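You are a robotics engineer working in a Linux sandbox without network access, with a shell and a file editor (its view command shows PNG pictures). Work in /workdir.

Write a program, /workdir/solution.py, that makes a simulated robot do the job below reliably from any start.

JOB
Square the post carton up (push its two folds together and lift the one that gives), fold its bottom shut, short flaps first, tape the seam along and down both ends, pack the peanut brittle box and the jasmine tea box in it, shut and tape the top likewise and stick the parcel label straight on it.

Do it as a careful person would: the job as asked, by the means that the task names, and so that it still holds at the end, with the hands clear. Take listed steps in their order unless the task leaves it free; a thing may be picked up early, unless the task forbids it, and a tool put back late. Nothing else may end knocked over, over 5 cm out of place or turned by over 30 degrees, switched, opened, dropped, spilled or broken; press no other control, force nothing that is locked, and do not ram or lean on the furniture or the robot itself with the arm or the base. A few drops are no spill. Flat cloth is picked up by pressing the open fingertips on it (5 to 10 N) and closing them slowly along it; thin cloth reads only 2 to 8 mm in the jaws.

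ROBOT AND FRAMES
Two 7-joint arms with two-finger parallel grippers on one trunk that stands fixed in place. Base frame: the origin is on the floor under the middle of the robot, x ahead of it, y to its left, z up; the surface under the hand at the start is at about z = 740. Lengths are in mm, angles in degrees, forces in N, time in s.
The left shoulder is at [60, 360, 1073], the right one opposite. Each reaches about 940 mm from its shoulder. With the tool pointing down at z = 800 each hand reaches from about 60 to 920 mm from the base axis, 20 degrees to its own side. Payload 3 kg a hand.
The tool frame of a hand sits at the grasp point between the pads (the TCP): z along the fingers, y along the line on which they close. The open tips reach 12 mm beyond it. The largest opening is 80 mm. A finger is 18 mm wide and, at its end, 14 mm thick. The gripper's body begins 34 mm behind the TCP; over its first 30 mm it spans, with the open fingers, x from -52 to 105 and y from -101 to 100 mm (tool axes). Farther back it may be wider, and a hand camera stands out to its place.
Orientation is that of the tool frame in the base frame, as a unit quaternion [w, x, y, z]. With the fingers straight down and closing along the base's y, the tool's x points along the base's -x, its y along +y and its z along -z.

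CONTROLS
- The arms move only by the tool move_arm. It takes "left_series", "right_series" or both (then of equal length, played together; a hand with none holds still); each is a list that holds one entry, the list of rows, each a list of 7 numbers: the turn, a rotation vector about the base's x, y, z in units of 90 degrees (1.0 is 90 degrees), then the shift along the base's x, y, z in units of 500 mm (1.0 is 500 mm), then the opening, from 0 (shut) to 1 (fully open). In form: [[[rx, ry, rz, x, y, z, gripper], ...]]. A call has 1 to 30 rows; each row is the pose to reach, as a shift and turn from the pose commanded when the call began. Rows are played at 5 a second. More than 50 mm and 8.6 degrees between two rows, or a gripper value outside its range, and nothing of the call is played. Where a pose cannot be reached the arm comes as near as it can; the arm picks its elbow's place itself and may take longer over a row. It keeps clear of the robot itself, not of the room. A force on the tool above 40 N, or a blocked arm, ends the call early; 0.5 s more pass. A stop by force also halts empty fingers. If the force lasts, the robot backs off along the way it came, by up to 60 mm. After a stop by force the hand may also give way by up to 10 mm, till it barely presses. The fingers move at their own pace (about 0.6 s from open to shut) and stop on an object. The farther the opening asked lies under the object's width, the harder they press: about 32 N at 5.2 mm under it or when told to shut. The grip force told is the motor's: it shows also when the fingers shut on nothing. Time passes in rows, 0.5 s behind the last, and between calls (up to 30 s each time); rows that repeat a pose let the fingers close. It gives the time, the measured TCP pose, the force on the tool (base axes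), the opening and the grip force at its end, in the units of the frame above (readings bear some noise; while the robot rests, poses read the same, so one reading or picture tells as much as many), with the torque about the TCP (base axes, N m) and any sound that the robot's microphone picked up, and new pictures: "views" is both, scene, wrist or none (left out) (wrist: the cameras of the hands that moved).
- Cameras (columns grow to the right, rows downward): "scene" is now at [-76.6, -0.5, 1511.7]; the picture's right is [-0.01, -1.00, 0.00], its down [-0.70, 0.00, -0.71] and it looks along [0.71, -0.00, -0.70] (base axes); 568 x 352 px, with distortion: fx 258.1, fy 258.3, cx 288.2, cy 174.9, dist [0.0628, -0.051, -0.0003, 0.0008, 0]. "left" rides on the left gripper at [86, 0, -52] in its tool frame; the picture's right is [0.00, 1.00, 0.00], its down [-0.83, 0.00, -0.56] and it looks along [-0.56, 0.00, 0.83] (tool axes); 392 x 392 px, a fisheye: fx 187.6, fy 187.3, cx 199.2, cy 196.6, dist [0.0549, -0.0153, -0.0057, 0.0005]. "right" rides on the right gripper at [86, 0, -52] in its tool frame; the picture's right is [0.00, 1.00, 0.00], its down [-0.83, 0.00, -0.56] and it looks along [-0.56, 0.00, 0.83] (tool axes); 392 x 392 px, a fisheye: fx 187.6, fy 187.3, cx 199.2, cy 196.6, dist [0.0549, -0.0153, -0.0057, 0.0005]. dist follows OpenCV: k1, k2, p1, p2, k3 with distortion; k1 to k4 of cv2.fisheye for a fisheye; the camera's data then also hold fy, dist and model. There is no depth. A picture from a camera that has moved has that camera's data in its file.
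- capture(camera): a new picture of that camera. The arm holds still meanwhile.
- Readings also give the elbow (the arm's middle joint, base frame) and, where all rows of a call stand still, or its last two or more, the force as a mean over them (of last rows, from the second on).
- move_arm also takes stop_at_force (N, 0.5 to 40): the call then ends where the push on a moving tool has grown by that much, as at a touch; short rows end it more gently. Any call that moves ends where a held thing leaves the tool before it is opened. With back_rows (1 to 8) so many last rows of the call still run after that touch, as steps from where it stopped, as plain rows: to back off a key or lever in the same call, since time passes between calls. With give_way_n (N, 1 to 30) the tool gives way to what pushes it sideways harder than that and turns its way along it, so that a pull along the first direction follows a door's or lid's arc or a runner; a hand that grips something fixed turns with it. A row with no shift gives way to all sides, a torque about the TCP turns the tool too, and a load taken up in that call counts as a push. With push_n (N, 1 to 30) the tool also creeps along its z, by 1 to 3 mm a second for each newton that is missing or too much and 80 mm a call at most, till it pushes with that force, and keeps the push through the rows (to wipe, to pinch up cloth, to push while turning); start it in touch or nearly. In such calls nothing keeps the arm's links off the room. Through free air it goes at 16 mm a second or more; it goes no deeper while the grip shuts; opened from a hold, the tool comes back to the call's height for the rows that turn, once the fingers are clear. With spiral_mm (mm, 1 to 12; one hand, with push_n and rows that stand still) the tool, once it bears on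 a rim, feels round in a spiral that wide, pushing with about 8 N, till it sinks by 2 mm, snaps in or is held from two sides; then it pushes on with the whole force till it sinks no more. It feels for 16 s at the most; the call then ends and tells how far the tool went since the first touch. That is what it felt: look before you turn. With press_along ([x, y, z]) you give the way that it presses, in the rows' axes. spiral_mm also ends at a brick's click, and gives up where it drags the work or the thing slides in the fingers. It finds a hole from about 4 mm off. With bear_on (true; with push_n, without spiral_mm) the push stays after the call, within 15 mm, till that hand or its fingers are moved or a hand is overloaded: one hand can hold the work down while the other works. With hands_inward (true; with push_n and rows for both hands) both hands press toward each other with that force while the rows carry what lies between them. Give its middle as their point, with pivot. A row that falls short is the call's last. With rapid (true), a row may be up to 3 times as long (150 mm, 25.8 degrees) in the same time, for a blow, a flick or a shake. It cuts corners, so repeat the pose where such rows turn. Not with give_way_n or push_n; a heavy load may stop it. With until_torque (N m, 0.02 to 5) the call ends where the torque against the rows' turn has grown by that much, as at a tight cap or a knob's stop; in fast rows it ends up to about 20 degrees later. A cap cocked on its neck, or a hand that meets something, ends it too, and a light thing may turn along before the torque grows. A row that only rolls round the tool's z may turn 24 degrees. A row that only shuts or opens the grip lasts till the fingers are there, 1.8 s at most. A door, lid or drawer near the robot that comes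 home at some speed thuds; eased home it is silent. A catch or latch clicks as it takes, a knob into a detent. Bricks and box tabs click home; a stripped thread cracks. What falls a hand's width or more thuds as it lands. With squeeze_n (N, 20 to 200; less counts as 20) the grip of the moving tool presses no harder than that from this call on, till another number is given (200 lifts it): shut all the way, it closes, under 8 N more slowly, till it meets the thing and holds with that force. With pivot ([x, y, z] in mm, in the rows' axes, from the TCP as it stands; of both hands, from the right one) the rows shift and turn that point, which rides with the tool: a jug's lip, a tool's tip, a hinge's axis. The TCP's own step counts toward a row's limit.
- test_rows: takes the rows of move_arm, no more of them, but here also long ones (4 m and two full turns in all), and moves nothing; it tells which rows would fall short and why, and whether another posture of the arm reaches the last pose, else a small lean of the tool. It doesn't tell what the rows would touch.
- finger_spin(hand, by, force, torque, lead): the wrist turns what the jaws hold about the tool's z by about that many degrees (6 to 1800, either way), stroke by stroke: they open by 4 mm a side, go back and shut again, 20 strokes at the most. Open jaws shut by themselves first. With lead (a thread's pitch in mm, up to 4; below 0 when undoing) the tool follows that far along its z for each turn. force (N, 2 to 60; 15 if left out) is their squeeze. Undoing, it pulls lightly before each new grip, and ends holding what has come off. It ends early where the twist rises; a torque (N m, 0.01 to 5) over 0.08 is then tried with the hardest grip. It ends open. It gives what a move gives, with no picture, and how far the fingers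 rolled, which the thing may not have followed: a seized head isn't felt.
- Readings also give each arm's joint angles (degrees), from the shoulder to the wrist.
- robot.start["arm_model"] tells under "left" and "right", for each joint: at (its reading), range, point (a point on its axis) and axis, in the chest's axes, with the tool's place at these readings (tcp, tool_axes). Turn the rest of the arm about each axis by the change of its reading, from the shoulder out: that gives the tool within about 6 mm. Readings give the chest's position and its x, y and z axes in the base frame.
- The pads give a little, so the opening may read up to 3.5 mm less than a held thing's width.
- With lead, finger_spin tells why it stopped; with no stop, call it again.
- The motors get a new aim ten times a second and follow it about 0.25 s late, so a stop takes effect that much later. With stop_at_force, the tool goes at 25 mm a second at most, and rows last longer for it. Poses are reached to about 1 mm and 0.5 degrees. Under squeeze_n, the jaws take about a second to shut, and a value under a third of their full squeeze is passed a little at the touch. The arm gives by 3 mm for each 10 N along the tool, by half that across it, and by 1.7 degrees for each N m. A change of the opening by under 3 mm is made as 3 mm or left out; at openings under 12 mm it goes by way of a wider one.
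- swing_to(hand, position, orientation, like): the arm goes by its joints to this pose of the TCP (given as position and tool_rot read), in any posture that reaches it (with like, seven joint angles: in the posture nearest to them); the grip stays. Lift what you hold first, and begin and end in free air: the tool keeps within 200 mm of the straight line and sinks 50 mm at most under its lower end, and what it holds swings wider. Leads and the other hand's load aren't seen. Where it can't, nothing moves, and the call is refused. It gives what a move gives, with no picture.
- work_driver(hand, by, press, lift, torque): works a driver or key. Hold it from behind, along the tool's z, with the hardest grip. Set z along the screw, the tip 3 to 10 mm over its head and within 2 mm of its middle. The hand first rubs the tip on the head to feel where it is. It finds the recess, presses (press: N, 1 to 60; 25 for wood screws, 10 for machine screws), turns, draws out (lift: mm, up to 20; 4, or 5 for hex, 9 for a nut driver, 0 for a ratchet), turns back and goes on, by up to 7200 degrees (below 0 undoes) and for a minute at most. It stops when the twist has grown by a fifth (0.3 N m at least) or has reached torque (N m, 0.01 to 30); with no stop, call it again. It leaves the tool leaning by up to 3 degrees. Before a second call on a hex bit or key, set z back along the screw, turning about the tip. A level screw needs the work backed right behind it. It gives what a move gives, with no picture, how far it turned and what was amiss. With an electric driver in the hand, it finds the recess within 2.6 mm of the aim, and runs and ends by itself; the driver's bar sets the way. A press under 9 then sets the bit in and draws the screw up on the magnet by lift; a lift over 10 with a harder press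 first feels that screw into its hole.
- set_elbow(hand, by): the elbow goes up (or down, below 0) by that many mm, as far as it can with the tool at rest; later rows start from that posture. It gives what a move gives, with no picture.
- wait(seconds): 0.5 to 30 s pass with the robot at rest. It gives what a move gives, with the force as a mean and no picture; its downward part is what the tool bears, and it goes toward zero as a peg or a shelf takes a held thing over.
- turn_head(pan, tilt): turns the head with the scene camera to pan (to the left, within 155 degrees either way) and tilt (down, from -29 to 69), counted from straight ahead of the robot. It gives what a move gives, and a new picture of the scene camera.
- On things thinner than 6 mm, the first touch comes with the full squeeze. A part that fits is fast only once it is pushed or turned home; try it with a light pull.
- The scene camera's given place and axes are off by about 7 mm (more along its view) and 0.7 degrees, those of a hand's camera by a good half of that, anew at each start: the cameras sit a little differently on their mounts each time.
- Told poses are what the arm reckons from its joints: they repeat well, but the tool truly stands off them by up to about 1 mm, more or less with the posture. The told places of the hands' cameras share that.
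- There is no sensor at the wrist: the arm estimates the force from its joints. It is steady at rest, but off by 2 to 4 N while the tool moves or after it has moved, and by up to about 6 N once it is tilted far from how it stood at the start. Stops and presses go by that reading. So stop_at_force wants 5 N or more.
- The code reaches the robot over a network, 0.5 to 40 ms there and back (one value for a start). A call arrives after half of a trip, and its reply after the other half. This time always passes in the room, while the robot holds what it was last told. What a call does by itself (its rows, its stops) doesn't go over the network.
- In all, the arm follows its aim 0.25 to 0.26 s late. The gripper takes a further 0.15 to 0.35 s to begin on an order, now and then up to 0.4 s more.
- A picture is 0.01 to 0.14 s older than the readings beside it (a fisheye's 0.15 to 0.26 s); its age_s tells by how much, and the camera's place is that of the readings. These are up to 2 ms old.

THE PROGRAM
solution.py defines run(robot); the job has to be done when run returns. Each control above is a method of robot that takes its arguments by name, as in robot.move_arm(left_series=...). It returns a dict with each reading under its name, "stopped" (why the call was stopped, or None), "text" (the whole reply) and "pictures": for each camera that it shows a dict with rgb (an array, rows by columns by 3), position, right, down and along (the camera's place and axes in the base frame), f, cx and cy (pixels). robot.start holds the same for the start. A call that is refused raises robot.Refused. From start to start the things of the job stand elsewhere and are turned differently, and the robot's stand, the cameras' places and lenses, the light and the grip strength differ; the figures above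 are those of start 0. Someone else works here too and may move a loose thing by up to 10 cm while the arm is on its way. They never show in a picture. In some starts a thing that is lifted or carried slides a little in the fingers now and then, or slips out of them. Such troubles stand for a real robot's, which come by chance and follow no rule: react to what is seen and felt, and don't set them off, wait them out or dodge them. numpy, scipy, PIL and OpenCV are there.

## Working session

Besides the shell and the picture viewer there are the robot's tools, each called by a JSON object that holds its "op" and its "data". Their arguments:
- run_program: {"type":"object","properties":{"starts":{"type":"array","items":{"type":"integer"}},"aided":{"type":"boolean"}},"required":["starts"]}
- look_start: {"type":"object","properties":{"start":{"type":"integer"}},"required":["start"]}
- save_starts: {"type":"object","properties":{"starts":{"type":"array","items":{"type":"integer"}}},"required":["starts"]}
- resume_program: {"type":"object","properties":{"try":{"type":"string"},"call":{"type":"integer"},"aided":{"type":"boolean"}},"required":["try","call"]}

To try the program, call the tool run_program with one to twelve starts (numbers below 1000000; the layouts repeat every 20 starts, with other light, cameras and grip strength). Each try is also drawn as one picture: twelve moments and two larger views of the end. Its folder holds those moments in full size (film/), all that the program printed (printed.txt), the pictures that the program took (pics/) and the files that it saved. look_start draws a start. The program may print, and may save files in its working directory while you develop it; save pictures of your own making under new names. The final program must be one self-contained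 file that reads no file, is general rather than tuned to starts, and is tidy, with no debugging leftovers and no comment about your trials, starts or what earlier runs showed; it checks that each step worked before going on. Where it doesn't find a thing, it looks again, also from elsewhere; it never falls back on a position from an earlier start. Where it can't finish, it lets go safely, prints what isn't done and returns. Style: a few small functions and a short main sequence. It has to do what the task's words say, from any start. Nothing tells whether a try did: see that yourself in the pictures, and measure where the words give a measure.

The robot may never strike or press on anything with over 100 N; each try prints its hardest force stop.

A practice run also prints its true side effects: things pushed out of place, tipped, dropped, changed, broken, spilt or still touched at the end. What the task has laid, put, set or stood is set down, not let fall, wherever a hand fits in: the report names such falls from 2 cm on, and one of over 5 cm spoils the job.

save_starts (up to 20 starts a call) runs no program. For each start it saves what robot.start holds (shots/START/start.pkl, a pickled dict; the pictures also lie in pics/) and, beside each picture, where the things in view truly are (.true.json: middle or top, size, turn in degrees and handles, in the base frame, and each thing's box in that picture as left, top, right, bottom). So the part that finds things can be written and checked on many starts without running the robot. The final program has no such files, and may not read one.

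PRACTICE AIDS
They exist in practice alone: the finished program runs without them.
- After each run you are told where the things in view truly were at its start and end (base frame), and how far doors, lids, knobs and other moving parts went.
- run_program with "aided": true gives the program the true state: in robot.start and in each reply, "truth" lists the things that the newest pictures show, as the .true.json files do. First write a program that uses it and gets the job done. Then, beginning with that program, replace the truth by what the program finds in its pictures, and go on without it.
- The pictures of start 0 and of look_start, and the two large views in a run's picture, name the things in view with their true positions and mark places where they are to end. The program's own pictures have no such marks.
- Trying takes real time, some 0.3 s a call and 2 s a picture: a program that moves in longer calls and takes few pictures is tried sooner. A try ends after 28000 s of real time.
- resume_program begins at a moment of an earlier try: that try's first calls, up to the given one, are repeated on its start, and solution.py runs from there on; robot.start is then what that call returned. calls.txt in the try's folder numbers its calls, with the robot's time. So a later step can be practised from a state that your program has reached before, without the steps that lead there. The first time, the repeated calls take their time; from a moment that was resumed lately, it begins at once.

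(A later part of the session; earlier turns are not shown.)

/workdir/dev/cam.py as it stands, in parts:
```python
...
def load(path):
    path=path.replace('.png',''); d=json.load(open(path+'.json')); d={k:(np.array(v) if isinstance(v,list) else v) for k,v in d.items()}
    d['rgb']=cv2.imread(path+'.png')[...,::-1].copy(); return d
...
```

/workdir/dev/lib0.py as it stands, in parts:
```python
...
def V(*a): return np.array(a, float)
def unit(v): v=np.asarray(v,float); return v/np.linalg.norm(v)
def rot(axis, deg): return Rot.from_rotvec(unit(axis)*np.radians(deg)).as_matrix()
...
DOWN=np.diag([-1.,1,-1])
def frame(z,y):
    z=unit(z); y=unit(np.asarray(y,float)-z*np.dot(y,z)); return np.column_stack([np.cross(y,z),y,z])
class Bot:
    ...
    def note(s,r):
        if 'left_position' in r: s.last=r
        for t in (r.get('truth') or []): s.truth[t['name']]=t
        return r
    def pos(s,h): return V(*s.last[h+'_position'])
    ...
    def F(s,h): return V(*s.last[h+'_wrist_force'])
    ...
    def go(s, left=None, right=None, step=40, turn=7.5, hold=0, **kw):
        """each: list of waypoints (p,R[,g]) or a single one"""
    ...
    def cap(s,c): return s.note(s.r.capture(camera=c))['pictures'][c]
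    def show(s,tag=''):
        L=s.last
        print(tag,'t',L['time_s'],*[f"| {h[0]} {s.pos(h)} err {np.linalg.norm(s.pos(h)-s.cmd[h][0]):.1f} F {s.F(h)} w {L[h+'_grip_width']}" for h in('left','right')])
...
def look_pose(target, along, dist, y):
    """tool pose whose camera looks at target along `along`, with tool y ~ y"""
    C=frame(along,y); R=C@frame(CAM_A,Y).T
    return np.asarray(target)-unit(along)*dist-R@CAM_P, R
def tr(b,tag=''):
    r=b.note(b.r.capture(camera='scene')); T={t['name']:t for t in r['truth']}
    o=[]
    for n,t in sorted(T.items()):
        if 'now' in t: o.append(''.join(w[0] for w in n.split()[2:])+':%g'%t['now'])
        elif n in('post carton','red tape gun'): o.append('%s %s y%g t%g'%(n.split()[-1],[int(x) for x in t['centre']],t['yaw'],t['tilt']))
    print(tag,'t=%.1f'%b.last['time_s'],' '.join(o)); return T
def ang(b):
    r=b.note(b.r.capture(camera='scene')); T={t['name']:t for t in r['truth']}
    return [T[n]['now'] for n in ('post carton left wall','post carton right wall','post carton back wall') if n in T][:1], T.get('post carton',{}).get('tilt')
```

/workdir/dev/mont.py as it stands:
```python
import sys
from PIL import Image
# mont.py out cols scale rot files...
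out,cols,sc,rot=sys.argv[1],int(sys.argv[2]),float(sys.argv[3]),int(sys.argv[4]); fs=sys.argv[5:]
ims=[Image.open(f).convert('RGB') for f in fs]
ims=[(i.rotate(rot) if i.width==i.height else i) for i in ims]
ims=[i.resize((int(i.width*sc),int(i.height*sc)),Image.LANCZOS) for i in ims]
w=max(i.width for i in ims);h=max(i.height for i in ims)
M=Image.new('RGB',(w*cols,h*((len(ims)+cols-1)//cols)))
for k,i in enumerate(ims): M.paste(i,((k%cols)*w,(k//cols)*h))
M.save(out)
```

{"op": "run_program", "data": {"starts": [19], "aided": true}}

```text
start 19: the program ran to its end; ended at 29 s after 18 calls; force stops 2, the hardest at 43 N; side effects: none; picture: runs/010_start19/film.png
truly, at the start (base frame, mm): post carton middle [642.0, -225.0, 742.0], turned -90.0 degrees; peanut brittle box middle [614.0, 32.0, 758.0], turned -96.0 degrees; post carton inside top [597.0, -225.0, 818.0], turned -90.0 degrees; jasmine tea box middle [525.0, 179.0, 760.0], turned 162.0 degrees; parcel label middle [717.0, 30.0, 815.0], turned -90.0 degrees; post carton back bottom flap middle [553.0, -375.0, 751.0], turned to 0.0 degrees (shut 90.0, open 0.0); label feeder middle [743.0, 30.0, 777.0], turned -90.0 degrees; post carton front bottom flap middle [553.0, -225.0, 742.0], turned to 0.0 degrees (shut 90.0, open 0.0); post carton left bottom flap middle [557.0, -190.0, 748.0], turned to 0.0 degrees (shut 90.0, open 0.0); post carton back wall middle [642.0, -375.0, 751.0], turned to 178.0 degrees (shut 90.0, open 0.0); post carton left wall middle [642.0, -190.0, 748.0], turned to 2.0 degrees (shut 90.0, open 0.0); post carton back top flap middle [731.0, -375.0, 751.0], turned to 0.0 degrees (shut 90.0, open 0.0); post carton front top flap middle [731.0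, -225.0, 742.0], turned to 0.0 degrees (shut 90.0, open 0.0); post carton left top flap middle [727.0, -190.0, 748.0], turned to 0.0 degrees (shut 90.0, open 0.0); red tape gun middle [651.0, -636.0, 769.0], turned 10.0 degrees
truly, at the end (base frame, mm): post carton middle [646.0, -206.0, 742.0], turned -90.0 degrees; peanut brittle box middle [614.0, 32.0, 758.0], turned -96.0 degrees; post carton inside top [602.0, -206.0, 819.0], turned -90.0 degrees; jasmine tea box middle [525.0, 179.0, 760.0], turned 162.0 degrees; parcel label middle [717.0, 30.0, 815.0], turned -90.0 degrees; post carton left wall middle [646.0, -171.0, 748.0], turned to 2.0 degrees (shut 90.0, open 0.0); post carton left top flap middle [731.0, -171.0, 748.0], turned to 0.1 degrees (shut 90.0, open 0.0); post carton left bottom flap middle [561.0, -170.0, 748.0], turned to 0.1 degrees (shut 90.0, open 0.0); post carton front top flap middle [735.0, -206.0, 742.0], turned to -0.0 degrees (shut 90.0, open 0.0); post carton front bottom flap middle [557.0, -206.0, 742.0], turned to -0.0 degrees (shut 90.0, open 0.0); label feeder middle [743.0, 30.0, 777.0], turned -90.0 degrees; red tape gun middle [651.0, -636.0, 769.0], turned 10.0 degrees; post carton back wall middle [646.0, -356.0, 751.0], turned to 178.0 degrees (shut 90.0, open 0.0); post carton back bottom flap middle [557.0, -355.0, 751.0], turned to 0.4 degrees (shut 90.0, open 0.0); post carton back top flap middle [734.0, -356.0, 751.0], turned to 0.4 degrees (shut 90.0, open 0.0); leaflet middle [991.0, -300.0, 873.0], turned -90.0 degrees
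truly, parts that move: post carton back bottom flap turns from 90 (shut) to 0 (open) degrees: 0 at the start, 0 to 0.4 on the way, 0.4 at the end; post carton front bottom flap turns from 90 (shut) to 0 (open) degrees: 0 at the start, 0 to 0 on the way, -0 at the end; post carton left bottom flap turns from 90 (shut) to 0 (open) degrees: 0 at the start, 0 to 0.1 on the way, 0.1 at the end; post carton back wall turns from 90 (shut) to 0 (open) degrees: 178 at the start, 177.9 to 178 on the way, 178 at the end; post carton left wall turns from 90 (shut) to 0 (open) degrees: 2 at the start, 2 to 2.1 on the way, 2 at the end; post carton back top flap turns from 90 (shut) to 0 (open) degrees: 0 at the start, 0 to 0.4 on the way, 0.4 at the end; post carton front top flap turns from 90 (shut) to 0 (open) degrees: 0 at the start, 0 to 0 on the way, -0 at the end; post carton left top flap turns from 90 (shut) to 0 (open) degrees: 0 at the start, 0 to 0.1 on the way, 0.1 at the end
STOP stopped in row 4 (right hand): the force on the tool passed its limit at 40 N (the reading
STOP stopped in row 7 (right hand): the force on the tool changed by as much as was asked; the 
5 [-0.3 21.   1.5] [  0.5 -23.1   2.1] ([2.0], 2)
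12 [-1.2 18.2  0.3] [  0.7 -20.2   1.8] ([2.1], 4)
25 [-0.7 13.1 -0.9] [  0.3 -14.2   2.4] ([2.1], 10)
45 [ 1.3 25.4  2.3] [  0.2 -31.7   9. ] ([2.1], 18)
STOP stopped in row 3 (right hand): the force on the tool passed its limit at 43 N (the reading
60 [ 0.6  3.9 -2. ] [ 0.7 -5.7  3. ] ([2.1], 18)
 t=15.3 carton [646, -197, 776] y-90 t18 bbf:0 btf:0 bw:177.9 fbf:0 ftf:0 lbf:0 ltf:0 lw:2.1 gun [651, -636, 769] y10 t0
 t 18.3 | l [648.1 -84.8 752.7] err 1.9 F [ 0.4 -0.2 -2. ] w 0.0 | r [ 641.5 -530.9  918.1] err 1.2 F [ 2.1 -0.1  1.2] w 0.0
rel t=18.3 carton [646, -206, 742] y-90 t0 bbf:0.4 btf:0.4 bw:178 fbf:-0 ftf:-0 lbf:0.1 ltf:0.1 lw:2 gun [651, -636, 769] y10 t0
rel t=28.8 carton [646, -206, 742] y-90 t0 bbf:0.4 btf:0.4 bw:178 fbf:-0 ftf:-0 lbf:0.1 ltf:0.1 lw:2 gun [651, -636, 769] y10 t0
```

```bash
cd /workdir/dev; cat > t1.py <<'EOF'
def run(robot):
    b=Bot(robot)
    g=b.truth['post carton']; c=V(*g['centre']); c[2]=740
    a=np.radians(g['yaw']+90); fw=V(np.cos(a),np.sin(a),0); lt=np.cross(Z,fw)
    RL=frame(-Z,fw); RR=frame(-Z,fw)
    pl=c+lt*(110+13)+Z*14; pr=c-lt*(260+16)+Z*15
    b.go(left=(pl+Z*50,RL,0),right=(pr+Z*50,RR,0))
    b.go(left=(pl+Z*10,RL),right=(pr+Z*10,RR),step=20)
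    b.go(left=(pl,RL),right=(pr,RR),step=4,hold=1); b.show()
    b.go(right=(pr+lt*40,RR),step=3,stop_at_force=7); b.show()
    p0=b.cmd['right'][0]; q0=b.cmd['left'][0]
    for d in (6,7.5,9,10.5,12,14):
        b.go(right=(p0+lt*d+Z*12,RR),left=(q0-lt*d,RL),step=3,hold=2); A=ang(b); print(d,b.F('left'),b.F('right'),b.pos('left')-b.pos('right'),A)
        if A[0][0]>3: break
    def arc(ph): 
        ph=np.radians(ph); return p0+lt*150*(1-np.cos(ph))+Z*(150*np.sin(ph)-5*min(1,ph/.3))
    dd=lambda x: np.interp(x,[0,8,20,40],[d,d,3,1])
    for a0,a1 in[(5,12),(12,25),(25,45),(45,60)]:
        xs=np.linspace(a0,a1,6)[1:]
        b.go(right=[(arc(x)+lt*dd(x),RR) for x in xs],left=[(q0-lt*dd(x),RL) for x in xs],hold=2); print(a1,b.F('left'),b.F('right'),ang(b))
    tr(b)
    b.go(right=(arc(60)-lt*120+Z*40,RR),step=10,hold=2); b.show(); tr(b,'rel')
    b.note(robot.wait(seconds=10)); tr(b,'rel')
EOF
cat lib0.py t1.py > ../solution.py
```

```text
(no output)
```

{"op": "run_program", "data": {"starts": [19], "aided": true}}

```text
start 19: the program ran to its end; ended at 31 s after 19 calls; force stops 0; side effects: none; picture: runs/011_start19/film.png
truly, at the start (base frame, mm): post carton middle [642.0, -225.0, 742.0], turned -90.0 degrees; peanut brittle box middle [614.0, 32.0, 758.0], turned -96.0 degrees; post carton inside top [597.0, -225.0, 818.0], turned -90.0 degrees; jasmine tea box middle [525.0, 179.0, 760.0], turned 162.0 degrees; parcel label middle [717.0, 30.0, 815.0], turned -90.0 degrees; post carton back bottom flap middle [553.0, -375.0, 751.0], turned to 0.0 degrees (shut 90.0, open 0.0); label feeder middle [743.0, 30.0, 777.0], turned -90.0 degrees; post carton front bottom flap middle [553.0, -225.0, 742.0], turned to 0.0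 degrees (shut 90.0, open 0.0); post carton left bottom flap middle [557.0, -190.0, 748.0], turned to 0.0 degrees (shut 90.0, open 0.0); post carton back wall middle [642.0, -375.0, 751.0], turned to 178.0 degrees (shut 90.0, open 0.0); post carton left wall middle [642.0, -190.0, 748.0], turned to 2.0 degrees (shut 90.0, open 0.0); post carton back top flap middle [731.0, -375.0, 751.0], turned to 0.0 degrees (shut 90.0, open 0.0); post carton front top flap middle [731.0, -225.0, 742.0], turned to 0.0 degrees (shut 90.0, open 0.0); post carton left top flap middle [727.0, -190.0, 748.0], turned to 0.0 degrees (shut 90.0, open 0.0); red tape gun middle [651.0, -636.0, 769.0], turned 10.0 degrees
truly, at the end (base frame, mm): post carton middle [644.0, -222.0, 742.0], turned -90.0 degrees; peanut brittle box middle [614.0, 32.0, 758.0], turned -96.0 degrees; post carton inside top [599.0, -222.0, 818.0], turned -90.0 degrees; jasmine tea box middle [525.0, 179.0, 760.0], turned 162.0 degrees; parcel label middle [717.0, 30.0, 815.0], turned -90.0 degrees; post carton left wall middle [644.0, -184.0, 765.0], turned to 15.2 degrees (shut 90.0, open 0.0); post carton left bottom flap middle [559.0, -184.0, 765.0], turned to 0.0 degrees (shut 90.0, open 0.0); post carton left top flap middle [729.0, -184.0, 765.0], turned to 0.0 degrees (shut 90.0, open 0.0); post carton front bottom flap middle [555.0, -222.0, 742.0], turned to 0.0 degrees (shut 90.0, open 0.0); post carton front top flap middle [733.0, -222.0, 742.0], turned to 0.0 degrees (shut 90.0, open 0.0); label feeder middle [743.0, 30.0, 777.0], turned -90.0 degrees; red tape gun middle [651.0, -636.0, 769.0], turned 10.0 degrees; post carton back wall middle [644.0, -367.0, 785.0], turned to 164.8 degrees (shut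 90.0, open 0.0); post carton right bottom flap middle [559.0, -405.0, 761.0], turned to -0.0 degrees (shut 90.0, open 0.0); post carton back bottom flap middle [555.0, -367.0, 785.0], turned to 0.0 degrees (shut 90.0, open 0.0); post carton back top flap middle [733.0, -367.0, 785.0], turned to 0.0 degrees (shut 90.0, open 0.0)
truly, parts that move: post carton back bottom flap turns from 90 (shut) to 0 (open) degrees: 0 at the start, 0 to 0 on the way, 0 at the end; post carton front bottom flap turns from 90 (shut) to 0 (open) degrees: 0 at the start, 0 to 0 on the way, 0 at the end; post carton left bottom flap turns from 90 (shut) to 0 (open) degrees: 0 at the start, 0 to 0 on the way, 0 at the end; post carton back wall turns from 90 (shut) to 0 (open) degrees: 178 at the start, 123.1 to 178 on the way, 164.8 at the end; post carton left wall turns from 90 (shut) to 0 (open) degrees: 2 at the start, 2 to 57 on the way, 15.2 at the end; post carton back top flap turns from 90 (shut) to 0 (open) degrees: 0 at the start, 0 to 0 on the way, 0 at the end; post carton front top flap turns from 90 (shut) to 0 (open) degrees: 0 at the start, 0 to 0 on the way, 0 at the end; post carton left top flap turns from 90 (shut) to 0 (open) degrees: 0 at the start, 0 to 0 on the way, 0 at the end
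 t 5.5 | l [ 641.9 -102.8  754.3] err 0.9 F [-0.3  1.1 -3.4] w 0.0 | r [ 642.1 -501.   754.9] err 0.1 F [ 2.8 -2.  -0.3] w 0.0
STOP stopped in row 8 (right hand): the force on the tool changed by as much as was asked; the 
 t 7.6 | l [642.6 -99.3 753.8] err 0.0 F [ 0.3  1.2 -2.7] w 0.0 | r [ 641.8 -486.9  755.5] err 0.0 F [ 1.2 -3.7  1.8] w 0.0
6 [ 0.6 13.7 -1.3] [  1.8 -14.4   0.5] [  3.6 386.7 -13.9] ([3.1], 0)
12 [ 0.4 13.1 -1.7] [  0.4 -13.8   1. ] ([10.4], 0)
25 [ 1.4  9.7 -2. ] [  1.5 -10.7   1.9] ([22.7], 0)
45 [ 1.4  8.6 -2.1] [-0.5 -9.7  4.9] ([43.1], 0)
60 [-1.2 17.9  4.6] [  2.7 -16.7   5.6] ([57.0], 0)
 t=17.2 carton [645, -219, 742] y-91 t0 bbf:0 btf:0 bw:123.1 fbf:0 ftf:0 lbf:0 ltf:0 lw:57 rbf:-0 rw:57
 t 20.7 | l [ 642.9 -100.9  753.4] err 0.8 F [ 0.6 -0.1 -0.7] w 0.0 | r [ 641.6 -531.4  920. ] err 0.7 F [ 0.1 -0.3  0.4] w 0.0
rel t=20.7 carton [644, -222, 742] y-90 t0 bbf:0 btf:0 bw:164.8 fbf:0 ftf:0 lbf:0 ltf:0 lw:15.2 rbf:-0 gun [651, -636, 769] y10 t0
rel t=31.2 carton [644, -222, 742] y-90 t0 bbf:0 btf:0 bw:164.8 fbf:0 ftf:0 lbf:0 ltf:0 lw:15.2 rbf:-0 gun [651, -636, 769] y10 t0
```

```bash
cd /workdir/dev; cat > kin.py <<'EOF'
import numpy as np, pickle
from scipy.spatial.transform import Rotation as Rot
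def _rot(a,t):
    K=np.array([[0,-a[2],a[1]],[a[2],0,-a[0]],[-a[1],a[0],0]]); return np.eye(3)+np.sin(t)*K+(1-np.cos(t))*K@K
class Arm:
    def __init__(s,start,h):
        m=start['arm_model'][h]; A=np.array(start['chest axes']).T; c=np.array(start['chest position'])
        s.at=np.array(m['at']); s.lim=np.array(m['range']); s.pt=np.array(m['point'])@A.T+c; s.ax=np.array(m['axis'])@A.T
        s.ax/=np.linalg.norm(s.ax,axis=1,keepdims=True); s.tcp=A@np.array(m['tcp'])+c; s.R0=Rot.from_matrix(A@np.array(m['tool_axes']).T).as_matrix()
    def fk(s,q):
        R=np.eye(3); t=np.zeros(3); P=[];Ax=[]
        for i in range(7):
            p=R@s.pt[i]+t; a=R@s.ax[i]; P.append(p); Ax.append(a)
            M=_rot(a,np.radians(q[i]-s.at[i])); R=M@R; t=M@(t-p)+p
        return R@s.tcp+t,R@s.R0,np.array(P),np.array(Ax)
    def ik(s,p,R,q,n=60,gain=.3):
        q=np.array(q,float); mid=s.lim.mean(1); half=(s.lim[:,1]-s.lim[:,0])/2
        for k in range(n):
            pp,RR,P,A=s.fk(q); e=np.r_[(p-pp)/300,Rot.from_matrix(R@RR.T).as_rotvec()]
            J=np.vstack([np.cross(A,pp-P).T/300,A.T])
            Jp=J.T@np.linalg.inv(J@J.T+1e-3*np.eye(6)); z=-gain*((q-mid)/half)**7*(k<n-8)
            dq=Jp@e+(np.eye(7)-Jp@J)@z; dq*=min(1,.3/(np.abs(dq).max()+1e-12))
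            q=np.clip(q+np.degrees(dq),s.lim[:,0],s.lim[:,1])
        pp,RR,P,A=s.fk(q)
        return q,np.linalg.norm(p-pp)+np.degrees(Rot.from_matrix(R@RR.T).magnitude())*3
    def margin(s,q): return min((q-s.lim[:,0]).min(),(s.lim[:,1]-q).min())
def arms(st=19):
    d=pickle.load(open(f'/workdir/shots/{st}/start.pkl','rb')); return {h:Arm(d,h) for h in('left','right')}
EOF
python3 - <<'EOF'
exec(open('lib0.py').read()); from kin import *
A=arms(19); a=A['right']
print(A['left'].at,a.at); print(A['left'].ax.round(1).tolist()); print(a.ax.round(1).tolist())
def follow(a,q,poses,tag=''):
    for p,R in poses:
        p0,R0,_,_=a.fk(q); rv=Rot.from_matrix(R@R0.T).as_rotvec()
        for t in np.linspace(0,1,9)[1:]: q,e=a.ik(p0+(p-p0)*t,Rot.from_rotvec(rv*t).as_matrix()@R0,q,n=14)
        print(tag,p,q,'err %.1f'%e,'elbow',a.fk(q)[2][3])
    return q
def gunR(s,al): # travel dir s, u at angle al in (s,z)
    u=s*np.cos(np.radians(al))+Z*np.sin(np.radians(al)); w=np.cross(Z,s); return np.column_stack([u,np.cross(w,u),w])
G2T=np.column_stack([-X,Y,-Z])
q=follow(a,a.at,[(V(615,-660,770),rot(Z,10)@DOWN),(V(615,-500,1000),DOWN)])
for s in(-X,unit(-X+Y),Y):
    follow(a,q,[(V(600,-300,1000),frame(-np.cross(Z,s),np.cross(-np.cross(Z,s),-s)*-1))][:0]+[(V(600,-250,850)+s*d-gunR(s,al)@V(180,-33,0),gunR(s,al)@G2T) for d,al in[(0,-150),(-120,-70),(120,-90),(120,-140)]],s)
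EOF
```

```text
[15.  21.9  4.9 95.5 -2.  62.6 20.5] [  0.5 -20.5   3.2 153.5   1.5  46.9   2.4]
[[0.0, 0.0, -1.0], [0.3, 1.0, 0.0], [-0.4, 0.1, -0.9], [0.3, 0.9, -0.0], [-0.8, 0.3, 0.5], [0.3, 0.9, -0.0], [-0.0, 0.0, 1.0]]
[[0.0, 0.0, 1.0], [-0.0, 1.0, 0.0], [-0.4, -0.0, 0.9], [-0.1, 1.0, -0.0], [0.7, 0.0, -0.7], [-0.0, 1.0, -0.0], [0.0, -0.0, -1.0]]
 [ 615. -660.  770.] [-21.5  41.1  -6.9 107.    8.5  32.4 -43.9] err 0.0 elbow [ 307.2 -467.8 1257.5]
 [ 615. -500. 1000.] [ -4.9   8.6  -9.5 118.7   1.8  52.8 -15.4] err 0.0 elbow [ 186.4 -384.4 1373.2]
[-1. -0. -0.] [ 460.6 -250.   968.6] [-11.5  11.8  -3.4 144.   76.7  96.7 -36.6] err 0.0 elbow [ 201.4 -393.5 1365.5]
[-1. -0. -0.] [ 812.6 -250.  1007.9] [-8.5 57.2  0.6 63.1 85.4 96.8 79.5] err 0.0 elbow [ 367.2 -404.8 1174.9]
[-1. -0. -0.] [ 513. -250. 1030.] [-11.6   8.8  -2.  136.7  78.9  97.9  33.7] err 0.0 elbow [ 186.8 -388.7 1372.7]
[-1. -0. -0.] [ 363.3 -250.   991. ] [-14.9  -3.9  -4.9 160.8  71.6  97.3 -28.1] err 0.0 elbow [ 117.1 -382.2 1393.8]
[-0.7  0.7  0. ] [ 501.4 -151.4  968.6] [  8.5   0.4   5.9 159.7 147.9  73.  -49.7] err 0.0 elbow [ 142.5 -338.8 1388.3]
[-0.7  0.7  0. ] [ 750.3 -400.3 1007.9] [-15.1  26.9  -1.6 112.8 112.9  72.5  56.9] err 0.0 elbow [ 268.7 -418.2 1317.5]
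[-0.7  0.7  0. ] [ 538.5 -188.5 1030. ] [ -4.7  -7.3  13.3 155.7 139.5  66.2  21.1] err 0.0 elbow [ 100.8 -344.1 1396.7]
[-0.7  0.7  0. ] [432.6 -82.6 991. ] [ 20.8  -9.5  11.7 165.9 164.   67.7 -42.8] err 13.5 elbow [  80.2 -334.3 1398. ]
[0. 1. 0.] [ 600.  -110.6  968.6] [  5.2  11.9  29.3 151.3 164.   78.2 -75.3] err 313.5 elbow [ 191.6 -307.4 1367.4]
[0. 1. 0.] [ 600.  -462.6 1007.9] [-64.1   0.4  48.9 150.3 162.7  61.6  28.1] err 0.0 elbow [ 140.8 -383.4 1388.6]
[0. 1. 0.] [ 600. -163. 1030.] [-21.3  -1.2  49.  152.3 164.   64.7 -13.4] err 262.8 elbow [ 127.  -319.1 1390.1]
[0. 1. 0.] [600.  -13.3 991. ] [ -39.2   99.    81.   134.1  164.    95.6 -141. ] err 23.6 elbow [ 352.1 -492.7 1010.9]
```

```bash
cd /workdir/dev; cat >> lib0.py <<'EOF'
def gunR(s,al):
    u=s*np.cos(np.radians(al))+Z*np.sin(np.radians(al)); w=np.cross(Z,s); return np.column_stack([u,np.cross(w,u),w])
G2T=np.column_stack([-X,Y,-Z])
GRIP=V(-42,-17,0); ROLLER=V(141.5,-50.5,0)
def gunpose(roller,s,al):
    G=gunR(s,al); return roller+G@(GRIP-ROLLER),G@G2T
def gun(b):
    r=b.note(b.r.capture(camera='right')); t=[t for t in r['truth'] if 'gun' in t['name']]
    if not t: return None
    t=t[0]; R=b.R('right'); p=b.pos('right'); return R.T@(V(*t['centre'])-p), R.T@(V(*t['handles'][0])-p)
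EOF
cat > t1.py <<'EOF'
def run(robot):
    b=Bot(robot)
    g=b.truth['red tape gun']; c=V(*g['centre']); G=rot(Z,g['yaw'])
    R=G@G2T; p=c+G@GRIP
    b.go(right=(p+Z*100,R,.6),left=look_pose(V(640,-250,790),-Y-Z*.35,230,X)); b.go(right=(p,R),step=15); b.go(right=(None,None,0),hold=4); b.show(); print(gun(b))
    b.go(right=(p+Z*100,R),step=20,hold=2);b.show(); print(b.last['right_moment'],gun(b))
    s=-X; r0=V(730,-270,764.5)
    b.go(right=[(V(650,-400,1000),R),gunpose(r0+Z*60,s,-75)],hold=2);b.show(); print(b.last['right_moment'],gun(b))
    b.go(right=gunpose(r0+Z*10,s,-75),step=15)
    b.go(right=gunpose(r0-Z*15,s,-75),step=3,stop_at_force=6); b.show(); print(b.last['right_moment'],gun(b)); b.cap('left')
    p,R=b.cmd['right']; p=p-Z*2
    for d in(0,20,50,100,150):
        b.go(right=(p+s*d,R),step=8,hold=2); b.show(); print(b.last['right_moment'],gun(b),b.truth['post carton']['centre'])
    b.cap('left')
    b.go(right=(p+s*170+Z*30,R),step=8,hold=2); b.show(); print(b.last['right_moment'],gun(b),b.truth['post carton']['centre'])
    b.cap('left')
EOF
cat lib0.py t1.py > ../solution.py
```

```text
(no output)
```

{"op": "run_program", "data": {"starts": [19], "aided": true}}

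```text
start 19: the program ran to its end; ended at 30 s after 26 calls; force stops 0; side effects: pc gun is still touched; picture: runs/012_start19/film.png
truly, at the start (base frame, mm): post carton middle [642.0, -225.0, 742.0], turned -90.0 degrees; peanut brittle box middle [614.0, 32.0, 758.0], turned -96.0 degrees; post carton inside top [597.0, -225.0, 818.0], turned -90.0 degrees; jasmine tea box middle [525.0, 179.0, 760.0], turned 162.0 degrees; parcel label middle [717.0, 30.0, 815.0], turned -90.0 degrees; post carton back bottom flap middle [553.0, -375.0, 751.0], turned to 0.0 degrees (shut 90.0, open 0.0); label feeder middle [743.0, 30.0, 777.0], turned -90.0 degrees; post carton front bottom flap middle [553.0, -225.0, 742.0], turned to 0.0 degrees (shut 90.0, open 0.0); post carton left bottom flap middle [557.0, -190.0, 748.0], turned to 0.0 degrees (shut 90.0, open 0.0); post carton back wall middle [642.0, -375.0, 751.0], turned to 178.0 degrees (shut 90.0, open 0.0); post carton left wall middle [642.0, -190.0, 748.0], turned to 2.0 degrees (shut 90.0, open 0.0); post carton back top flap middle [731.0, -375.0, 751.0], turned to 0.0 degrees (shut 90.0, open 0.0); post carton front top flap middle [731.0, -225.0, 742.0], turned to 0.0 degrees (shut 90.0, open 0.0); post carton left top flap middle [727.0, -190.0, 748.0], turned to 0.0 degrees (shut 90.0, open 0.0); red tape gun middle [651.0, -636.0, 769.0], turned 10.0 degrees
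truly, at the end (base frame, mm): post carton middle [642.0, -225.0, 742.0], turned -90.0 degrees; peanut brittle box middle [614.0, 32.0, 758.0], turned -96.0 degrees; post carton inside top [597.0, -225.0, 818.0], turned -90.0 degrees; jasmine tea box middle [525.0, 179.0, 760.0], turned 162.0 degrees; parcel label middle [717.0, 30.0, 815.0], turned -90.0 degrees; red tape gun middle [645.0, -271.0, 915.0], turned 179.0 degrees; post carton left wall middle [642.0, -190.0, 748.0], turned to 2.0 degrees (shut 90.0, open 0.0); post carton left bottom flap middle [557.0, -190.0, 748.0], turned to 0.0 degrees (shut 90.0, open 0.0); post carton left top flap middle [727.0, -190.0, 748.0], turned to 0.0 degrees (shut 90.0, open 0.0); post carton front bottom flap middle [553.0, -225.0, 742.0], turned to 0.1 degrees (shut 90.0, open 0.0); post carton front top flap middle [731.0, -225.0, 742.0], turned to 0.0 degrees (shut 90.0, open 0.0); label feeder middle [743.0, 30.0, 777.0], turned -90.0 degrees; post carton back wall middle [642.0, -375.0, 751.0], turned to 178.0 degrees (shut 90.0, open 0.0); post carton back bottom flap middle [553.0, -375.0, 751.0], turned to 0.4 degrees (shut 90.0, open 0.0); post carton back top flap middle [731.0, -375.0, 751.0], turned to 0.5 degrees (shut 90.0, open 0.0); leaflet middle [991.0, -300.0, 873.0], turned -90.0 degrees
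truly, parts that move: post carton back bottom flap turns from 90 (shut) to 0 (open) degrees: 0 at the start, 0 to 0.4 on the way, 0.4 at the end; post carton front bottom flap turns from 90 (shut) to 0 (open) degrees: 0 at the start, 0 to 0.1 on the way, 0.1 at the end; post carton left bottom flap turns from 90 (shut) to 0 (open) degrees: 0 at the start, 0 to 0 on the way, 0 at the end; post carton back wall turns from 90 (shut) to 0 (open) degrees: 178 at the start, 178 to 178 on the way, 178 at the end; post carton left wall turns from 90 (shut) to 0 (open) degrees: 2 at the start, 2 to 2 on the way, 2 at the end; post carton back top flap turns from 90 (shut) to 0 (open) degrees: 0 at the start, 0 to 0.5 on the way, 0.5 at the end; post carton front top flap turns from 90 (shut) to 0 (open) degrees: 0 at the start, 0 to 0 on the way, 0 at the end; post carton left top flap turns from 90 (shut) to 0 (open) degrees: 0 at the start, 0 to 0 on the way, 0 at the end
 t 7.1 | l [ 640.5 -133.   875.3] err 0.5 F [ 0.5  0.9 -1.9] w 79.9 | r [ 612.5 -660.2  769.2] err 0.3 F [ 1.8 -1.9  0. ] w 21.8
(array([-42.1,  17.2,   0.1]), array([51.3, -0. ,  0.3]))
 t 9.2 | l [ 640.5 -133.1  875.3] err 0.5 F [ 0.6  0.4 -1.3] w 79.9 | r [ 612.1 -660.5  868.9] err 0.7 F [ 1.4  0.4 -4.2] w 21.8
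[-0.18, 0.4, 0.03] (array([-42.5,  17.6,  -0.1]), array([50.8,  0.1, -0. ]))
 t 15.7 | l [ 640.5 -133.   875.3] err 0.5 F [ 1.5 -1.7 -0.7] w 79.9 | r [ 810.1 -270.4  992.5] err 0.7 F [ 1.3 -2.  -4.6] w 21.8
[0.06, 0.18, 0.36] (array([-44.5,  17.3,  -0.6]), array([49.2, -0.1, -1.6]))
STOP stopped in row 6 (right hand): the force on the tool changed by as much as was asked; the 
 t 18.7 | l [ 640.5 -133.1  875.3] err 0.0 F [ 1.6 -1.6 -0.5] w 79.9 | r [ 809.9 -270.   934.1] err 0.0 F [ 2.5 -1.8 -2.5] w 21.8
[-0.15, 0.24, 0.58] (array([-44. ,  17.6,  -1. ]), array([49.9,  0.7, -1.1]))
 t 19.8 | l [ 640.4 -133.   875.4] err 0.2 F [ 1.7 -1.5 -0.6] w 79.9 | r [ 810.1 -270.   933.8] err 1.7 F [ 3.4 -1.6  2.3] w 21.8
[-0.13, 0.51, 0.58] (array([-43.7,  17.4,  -0.9]), array([49.2,  0.6, -1. ])) [642.0, -225.0, 742.0]
 t 21.3 | l [ 640.4 -133.   875.4] err 0.2 F [ 1.6 -1.5 -0.5] w 79.9 | r [ 789.6 -270.4  933.6] err 1.6 F [ 2.4 -0.1  1.2] w 21.8
[0.14, 0.59, 0.3] (array([-44.6,  17.2,  -0.6]), array([49.5,  0.9, -0.6])) [642.0, -225.0, 742.0]
 t 23.0 | l [ 640.4 -133.   875.4] err 0.2 F [ 1.7 -1.6 -0.5] w 79.9 | r [ 759.3 -270.2  933.4] err 1.4 F [ 1.5 -0.5  1.9] w 21.8
[0.04, 0.76, 0.27] (array([-44.3,  17.6,  -0.8]), array([49.5,  0.1, -0.8])) [642.0, -225.0, 742.0]
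 t 25.3 | l [ 640.4 -133.   875.4] err 0.2 F [ 1.9 -1.1 -0.1] w 79.9 | r [ 709.7 -269.7  933.1] err 1.1 F [ 1.7 -3.   1.8] w 21.8
[0.17, 0.82, 0.44] (array([-44.1,  17.1,  -0.3]), array([50. ,  0.5, -1.4])) [642.0, -225.0, 742.0]
 t 27.6 | l [ 640.4 -133.   875.4] err 0.2 F [ 1.8 -1.1  0. ] w 79.9 | r [ 659.8 -269.8  933.1] err 1.0 F [ 0.9  0.  -2.2] w 21.8
[0.37, 0.61, 0.4] (array([-44.1,  17. ,  -0.2]), array([50. ,  0.4, -1.3])) [642.0, -225.0, 742.0]
 t 29.6 | l [ 640.5 -133.   875.3] err 0.1 F [ 1.2 -1.7 -0.1] w 79.9 | r [ 640.1 -270.5  962. ] err 0.5 F [ 2.8 -2.9 -7.2] w 21.8
[0.37, 0.13, 0.5] (array([-44.1,  16.9,  -0.5]), array([49.7, -0. , -0.5])) [642.0, -225.0, 742.0]
```

```bash
cd /workdir; python3 dev/mont.py /tmp/a.png 3 1.3 180 $(ls runs/012_start19/pics/*left.png | tail -3)
```

```text
(no output)
```

View /tmp/a.png

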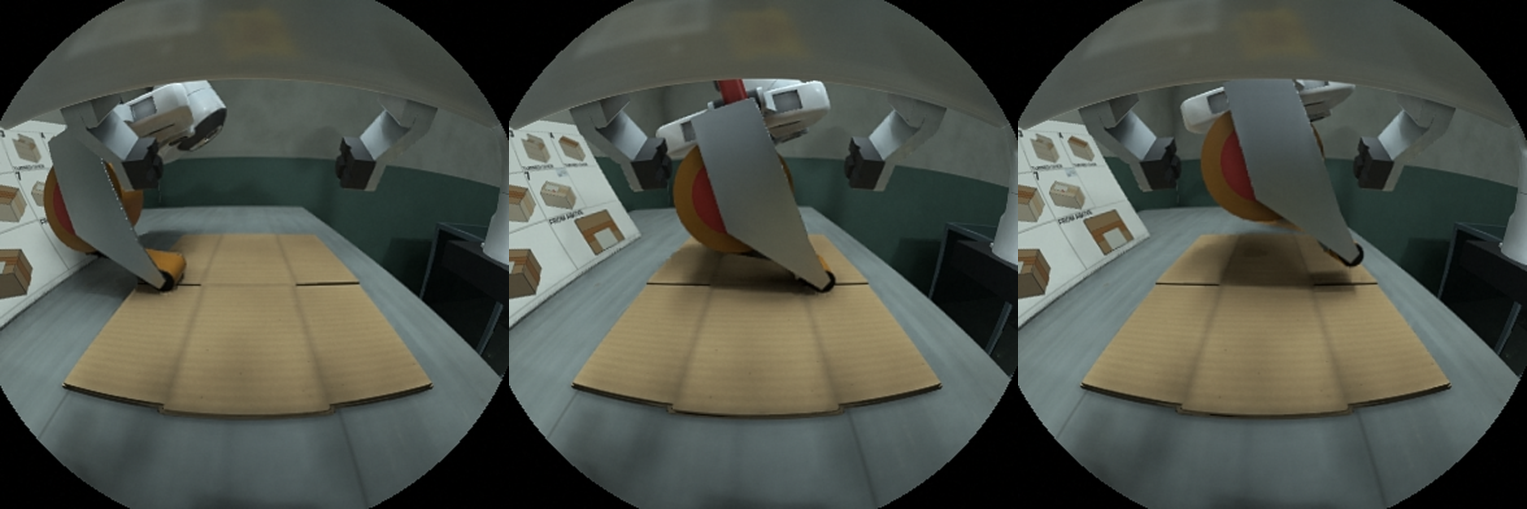

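```bash
cd /workdir/dev; cat > t1.py <<'EOF'
def sd(x): return np.sin(np.radians(x))
def cd(x): return np.cos(np.radians(x))
def square(b):
    g=b.truth['post carton']; c=V(*g['centre']); c[2]=740
    a=np.radians(g['yaw']+90); fw=V(np.cos(a),np.sin(a),0); lt=np.cross(Z,fw); e=-lt
    RL=frame(-Z,fw); RR=frame(-Z,fw)
    pl=c+lt*(110+15)+Z*14; pr=c-lt*(260+16)+Z*15
    b.go(left=(pl+Z*70,RL,0),right=(pr+Z*70,RR,0))
    b.go(left=(pl+Z*10,RL),right=(pr+Z*10,RR),step=20)
    b.go(left=(pl,RL),right=(pr,RR),step=4,hold=1)
    b.go(right=(pr+lt*40,RR),step=3,stop_at_force=7); b.show()
    p0=b.cmd['right'][0]; q0=b.cmd['left'][0]
    d=12
    off=lambda f: max(0,43-51*cd(f)/sd(f)+3.5/sd(f))
    arc=lambda f: p0+e*(off(f)-150*(1-cd(f))+3.5*sd(f))+Z*(150*sd(f)-8*min(1,f/20))
    dd=lambda x: np.interp(x,[0,8,20,40],[d,d,3,1])
    b.go(right=(p0+lt*d+Z*12,RR),left=(q0-lt*d,RL),step=3,hold=2); print(b.F('left'),b.F('right'),b.pos('left')-b.pos('right'))
    for xs in([6,8,10,13,16,20,25,30,35,40],np.linspace(44,80,10)):
        b.go(right=[(arc(x)+lt*dd(x),RR) for x in xs],left=[(q0-lt*dd(x),RL) for x in xs],hold=1); print(xs[-1],b.F('left'),b.F('right'),ang(b))
    b.go(right=[(arc(80)+e*(150*(cd(f)-cd(80)))+Z*150*(sd(f)-sd(80)),RR) for f in np.linspace(75,30,10)]); 
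    b.go(right=[(b.cmd['right'][0]+e*25,RR),(b.cmd['right'][0]+e*25+Z*80,RR)]); tr(b,'rel')
    o=q0+e*9; o[2]=743
    t=15;w=70; zt=-sd(t)*e-cd(t)*Z; n=cd(t)*e-sd(t)*Z; RV=frame(zt,lt)
    def vee(f,o,press=0):
        C=o+e*(220+150*cd(f)+3.5*sd(f)-max(0,18*(np.tan(np.radians(f-90))-np.tan(np.radians(t))))*-1*(f>90))+Z*(150*sd(f)+3.5-press)
        return C-e*w/cd(t)-12*zt+n*w/2,RV
    b.go(right=(vee(32,o+e*(off(80)+20))[0]+Z*80,RV,w/80))
    b.go(right=vee(32,o+e*(off(80)+20)),step=10); tr(b,'down')
    b.go(right=vee(32,o),step=10); tr(b,'in')
    b.go(right=[vee(f,o+e*off(f),np.interp(f,[60,86],[0,4])) for f in np.linspace(36,86,14)],hold=1); b.show(); tr(b,'86')
    b.go(left=[(q0+lt*5+Z*20,RL),(q0+lt*10+Z*70,RL),(q0+lt*150+Z*150,RL)],step=20); b.show(); tr(b,'free')
    o=o+e*off(86)
    for top in(120,130,138):
        b.go(right=[vee(f,o,np.interp(f,[95,115],[4,0])) for f in np.linspace(90,top,12)],hold=1); b.show(); tr(b,top)
        b.go(right=[vee(f,o) for f in np.linspace(top,95,8)]+[vee(90,o+e*25,-10)],hold=1); tr(b,'rel')
        if top<138:
            f=ang(b)[0][0]; f=min(f,180-f) if 0 else f
            b.go(right=vee(90,o+e*25,4),step=5)
            b.go(right=vee(90,o,4),step=5)
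def run(robot):
    b=Bot(robot); square(b)
EOF
cat lib0.py t1.py > ../solution.py
```

```text
(no output)
```

{"op": "run_program", "data": {"starts": [19], "aided": true}}

```text
start 19: the program ran to its end; ended at 55 s after 39 calls; force stops 0; side effects: none; picture: runs/013_start19/film.png
truly, at the start (base frame, mm): post carton middle [642.0, -225.0, 742.0], turned -90.0 degrees; peanut brittle box middle [614.0, 32.0, 758.0], turned -96.0 degrees; post carton inside top [597.0, -225.0, 818.0], turned -90.0 degrees; jasmine tea box middle [525.0, 179.0, 760.0], turned 162.0 degrees; parcel label middle [717.0, 30.0, 815.0], turned -90.0 degrees; post carton back bottom flap middle [553.0, -375.0, 751.0], turned to 0.0 degrees (shut 90.0, open 0.0); label feeder middle [743.0, 30.0, 777.0], turned -90.0 degrees; post carton front bottom flap middle [553.0, -225.0, 742.0], turned to 0.0 degrees (shut 90.0, open 0.0); post carton left bottom flap middle [557.0, -190.0, 748.0], turned to 0.0 degrees (shut 90.0, open 0.0); post carton back wall middle [642.0, -375.0, 751.0], turned to 178.0 degrees (shut 90.0, open 0.0); post carton left wall middle [642.0, -190.0, 748.0], turned to 2.0 degrees (shut 90.0, open 0.0); post carton back top flap middle [731.0, -375.0, 751.0], turned to 0.0 degrees (shut 90.0, open 0.0); post carton front top flap middle [731.0, -225.0, 742.0], turned to 0.0 degrees (shut 90.0, open 0.0); post carton left top flap middle [727.0, -190.0, 748.0], turned to 0.0 degrees (shut 90.0, open 0.0); red tape gun middle [651.0, -636.0, 769.0], turned 10.0 degrees
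truly, at the end (base frame, mm): post carton middle [644.0, -220.0, 742.0], turned -90.0 degrees; peanut brittle box middle [614.0, 32.0, 758.0], turned -96.0 degrees; post carton inside top [599.0, -220.0, 818.0], turned -90.0 degrees; jasmine tea box middle [525.0, 179.0, 760.0], turned 162.0 degrees; parcel label middle [717.0, 30.0, 815.0], turned -90.0 degrees; post carton back wall middle [643.0, -362.0, 793.0], turned to 161.4 degrees (shut 90.0, open 0.0); post carton back bottom flap middle [555.0, -362.0, 793.0], turned to 0.0 degrees (shut 90.0, open 0.0); post carton back top flap middle [732.0, -363.0, 793.0], turned to 0.0 degrees (shut 90.0, open 0.0); label feeder middle [743.0, 30.0, 777.0], turned -90.0 degrees; post carton right bottom flap middle [558.0, -402.0, 766.0], turned to -0.0 degrees (shut 90.0, open 0.0); post carton left wall middle [644.0, -181.0, 769.0], turned to 18.6 degrees (shut 90.0, open 0.0); post carton front bottom flap middle [555.0, -220.0, 742.0], turned to 0.1 degrees (shut 90.0, open 0.0); post carton front top flap middle [733.0, -221.0, 742.0], turned to 0.0 degrees (shut 90.0, open 0.0); post carton left bottom flap middle [559.0, -181.0, 769.0], turned to 0.0 degrees (shut 90.0, open 0.0); post carton left top flap middle [729.0, -181.0, 769.0], turned to 0.0 degrees (shut 90.0, open 0.0); red tape gun middle [651.0, -636.0, 769.0], turned 10.0 degrees
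truly, parts that move: post carton back bottom flap turns from 90 (shut) to 0 (open) degrees: 0 at the start, 0 to 0 on the way, 0 at the end; post carton front bottom flap turns from 90 (shut) to 0 (open) degrees: 0 at the start, 0 to 0.1 on the way, 0.1 at the end; post carton left bottom flap turns from 90 (shut) to 0 (open) degrees: 0 at the start, 0 to 0 on the way, 0 at the end; post carton back wall turns from 90 (shut) to 0 (open) degrees: 178 at the start, 115.2 to 178 on the way, 161.4 at the end; post carton left wall turns from 90 (shut) to 0 (open) degrees: 2 at the start, 2 to 64.9 on the way, 18.6 at the end; post carton back top flap turns from 90 (shut) to 0 (open) degrees: 0 at the start, 0 to 0 on the way, 0 at the end; post carton front top flap turns from 90 (shut) to 0 (open) degrees: 0 at the start, 0 to 0 on the way, 0 at the end; post carton left top flap turns from 90 (shut) to 0 (open) degrees: 0 at the start, 0 to 0 on the way, 0 at the end
STOP stopped in row 8 (right hand): the force on the tool changed by as much as was asked; the 
 t 7.7 | l [642.8 -97.6 753.6] err 0.0 F [-0.8  1.1 -1.9] w 0.0 | r [ 641.8 -485.   754.6] err 0.0 F [ 0.7 -2.9  1.4] w 0.0
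[-1.2 22.5  3.2] [  1.3 -24.5   1.1] [  4.7 386.4 -14.7]
40 [ 1.2  6.  -1.2] [ 0.3 -8.5  3.3] ([36.5], 0)
80.0 [-0.7 15.8 10. ] [  0.5 -13.5   1.5] ([64.9], 1)
rel t=18.9 carton [644, -220, 742] y-90 t0 bbf:0 btf:0 bw:161.4 fbf:0.1 ftf:0 lbf:0 ltf:0 lw:18.6 rbf:-0 gun [651, -636, 769] y10 t0
down t=24.1 carton [644, -220, 742] y-90 t0 bbf:0 btf:0 bw:161.4 fbf:0.1 ftf:0 lbf:0 ltf:0 lw:18.6 rbf:-0 gun [651, -636, 769] y10 t0
in t=25.8 carton [644, -220, 742] y-90 t0 bbf:0 btf:0 bw:161.4 fbf:0.1 ftf:0 lbf:0 ltf:0 lw:18.6 rbf:-0 gun [651, -636, 769] y10 t0
 t 29.4 | l [642.8 -99.  753.5] err 0.4 F [ 0.8  0.2 -1. ] w 0.0 | r [ 642.9 -348.4  895. ] err 0.6 F [ 1.7 -1.9 -0.6] w 70.3
86 t=29.4 carton [644, -220, 742] y-90 t0 bbf:0 btf:0 bw:161.4 fbf:0.1 ftf:0 lbf:0 ltf:0 lw:18.6 rbf:-0 gun [651, -636, 769] y10 t0
 t 32.7 | l [643.   51.5 903.8] err 0.9 F [-0.3  1.2 -2.5] w 0.0 | r [ 642.9 -348.6  894.9] err 0.7 F [ 1.5 -1.9 -0.7] w 70.3
free t=32.7 carton [644, -220, 742] y-90 t0 bbf:0 btf:0 bw:161.4 fbf:0.1 ftf:0 lbf:0 ltf:0 lw:18.6 rbf:-0 gun [651, -636, 769] y10 t0
 t 35.8 | l [642.8  51.8 903.5] err 0.6 F [ 0.   0.4 -2.5] w 0.0 | r [ 642.6 -267.6  879.5] err 0.6 F [ 1.7 -0.8 -0.9] w 70.3
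120 t=35.8 carton [644, -220, 742] y-90 t0 bbf:0 btf:0 bw:161.4 fbf:0.1 ftf:0 lbf:0 ltf:0 lw:18.6 rbf:-0
rel t=38.3 carton [644, -220, 742] y-90 t0 bbf:0 btf:0 bw:161.4 fbf:0.1 ftf:0 lbf:0 ltf:0 lw:18.6 rbf:-0 gun [651, -636, 769] y10 t0
 t 44.0 | l [642.8  52.  903.5] err 0.4 F [ 1.1  1.2 -1.8] w 0.0 | r [ 643.2 -250.9  864.4] err 0.7 F [1.4 0.  0. ] w 70.3
130 t=44.0 carton [644, -220, 742] y-90 t0 bbf:0 btf:0 bw:161.4 fbf:0.1 ftf:0 lbf:0 ltf:0 lw:18.6 rbf:-0
rel t=46.7 carton [644, -220, 742] y-90 t0 bbf:0 btf:0 bw:161.4 fbf:0.1 ftf:0 lbf:0 ltf:0 lw:18.6 rbf:-0 gun [651, -636, 769] y10 t0
 t 52.4 | l [642.8  51.8 903.6] err 0.6 F [ 1.2  1.5 -2.4] w 0.0 | r [ 642.9 -240.3  849.7] err 0.4 F [ 0.5 -2.3  1.1] w 70.3
138 t=52.4 carton [644, -220, 742] y-90 t0 bbf:0 btf:0 bw:161.4 fbf:0.1 ftf:0 lbf:0 ltf:0 lw:18.6 rbf:-0
rel t=55.1 carton [644, -220, 742] y-90 t0 bbf:0 btf:0 bw:161.4 fbf:0.1 ftf:0 lbf:0 ltf:0 lw:18.6 rbf:-0 gun [651, -636, 769] y10 t0
```

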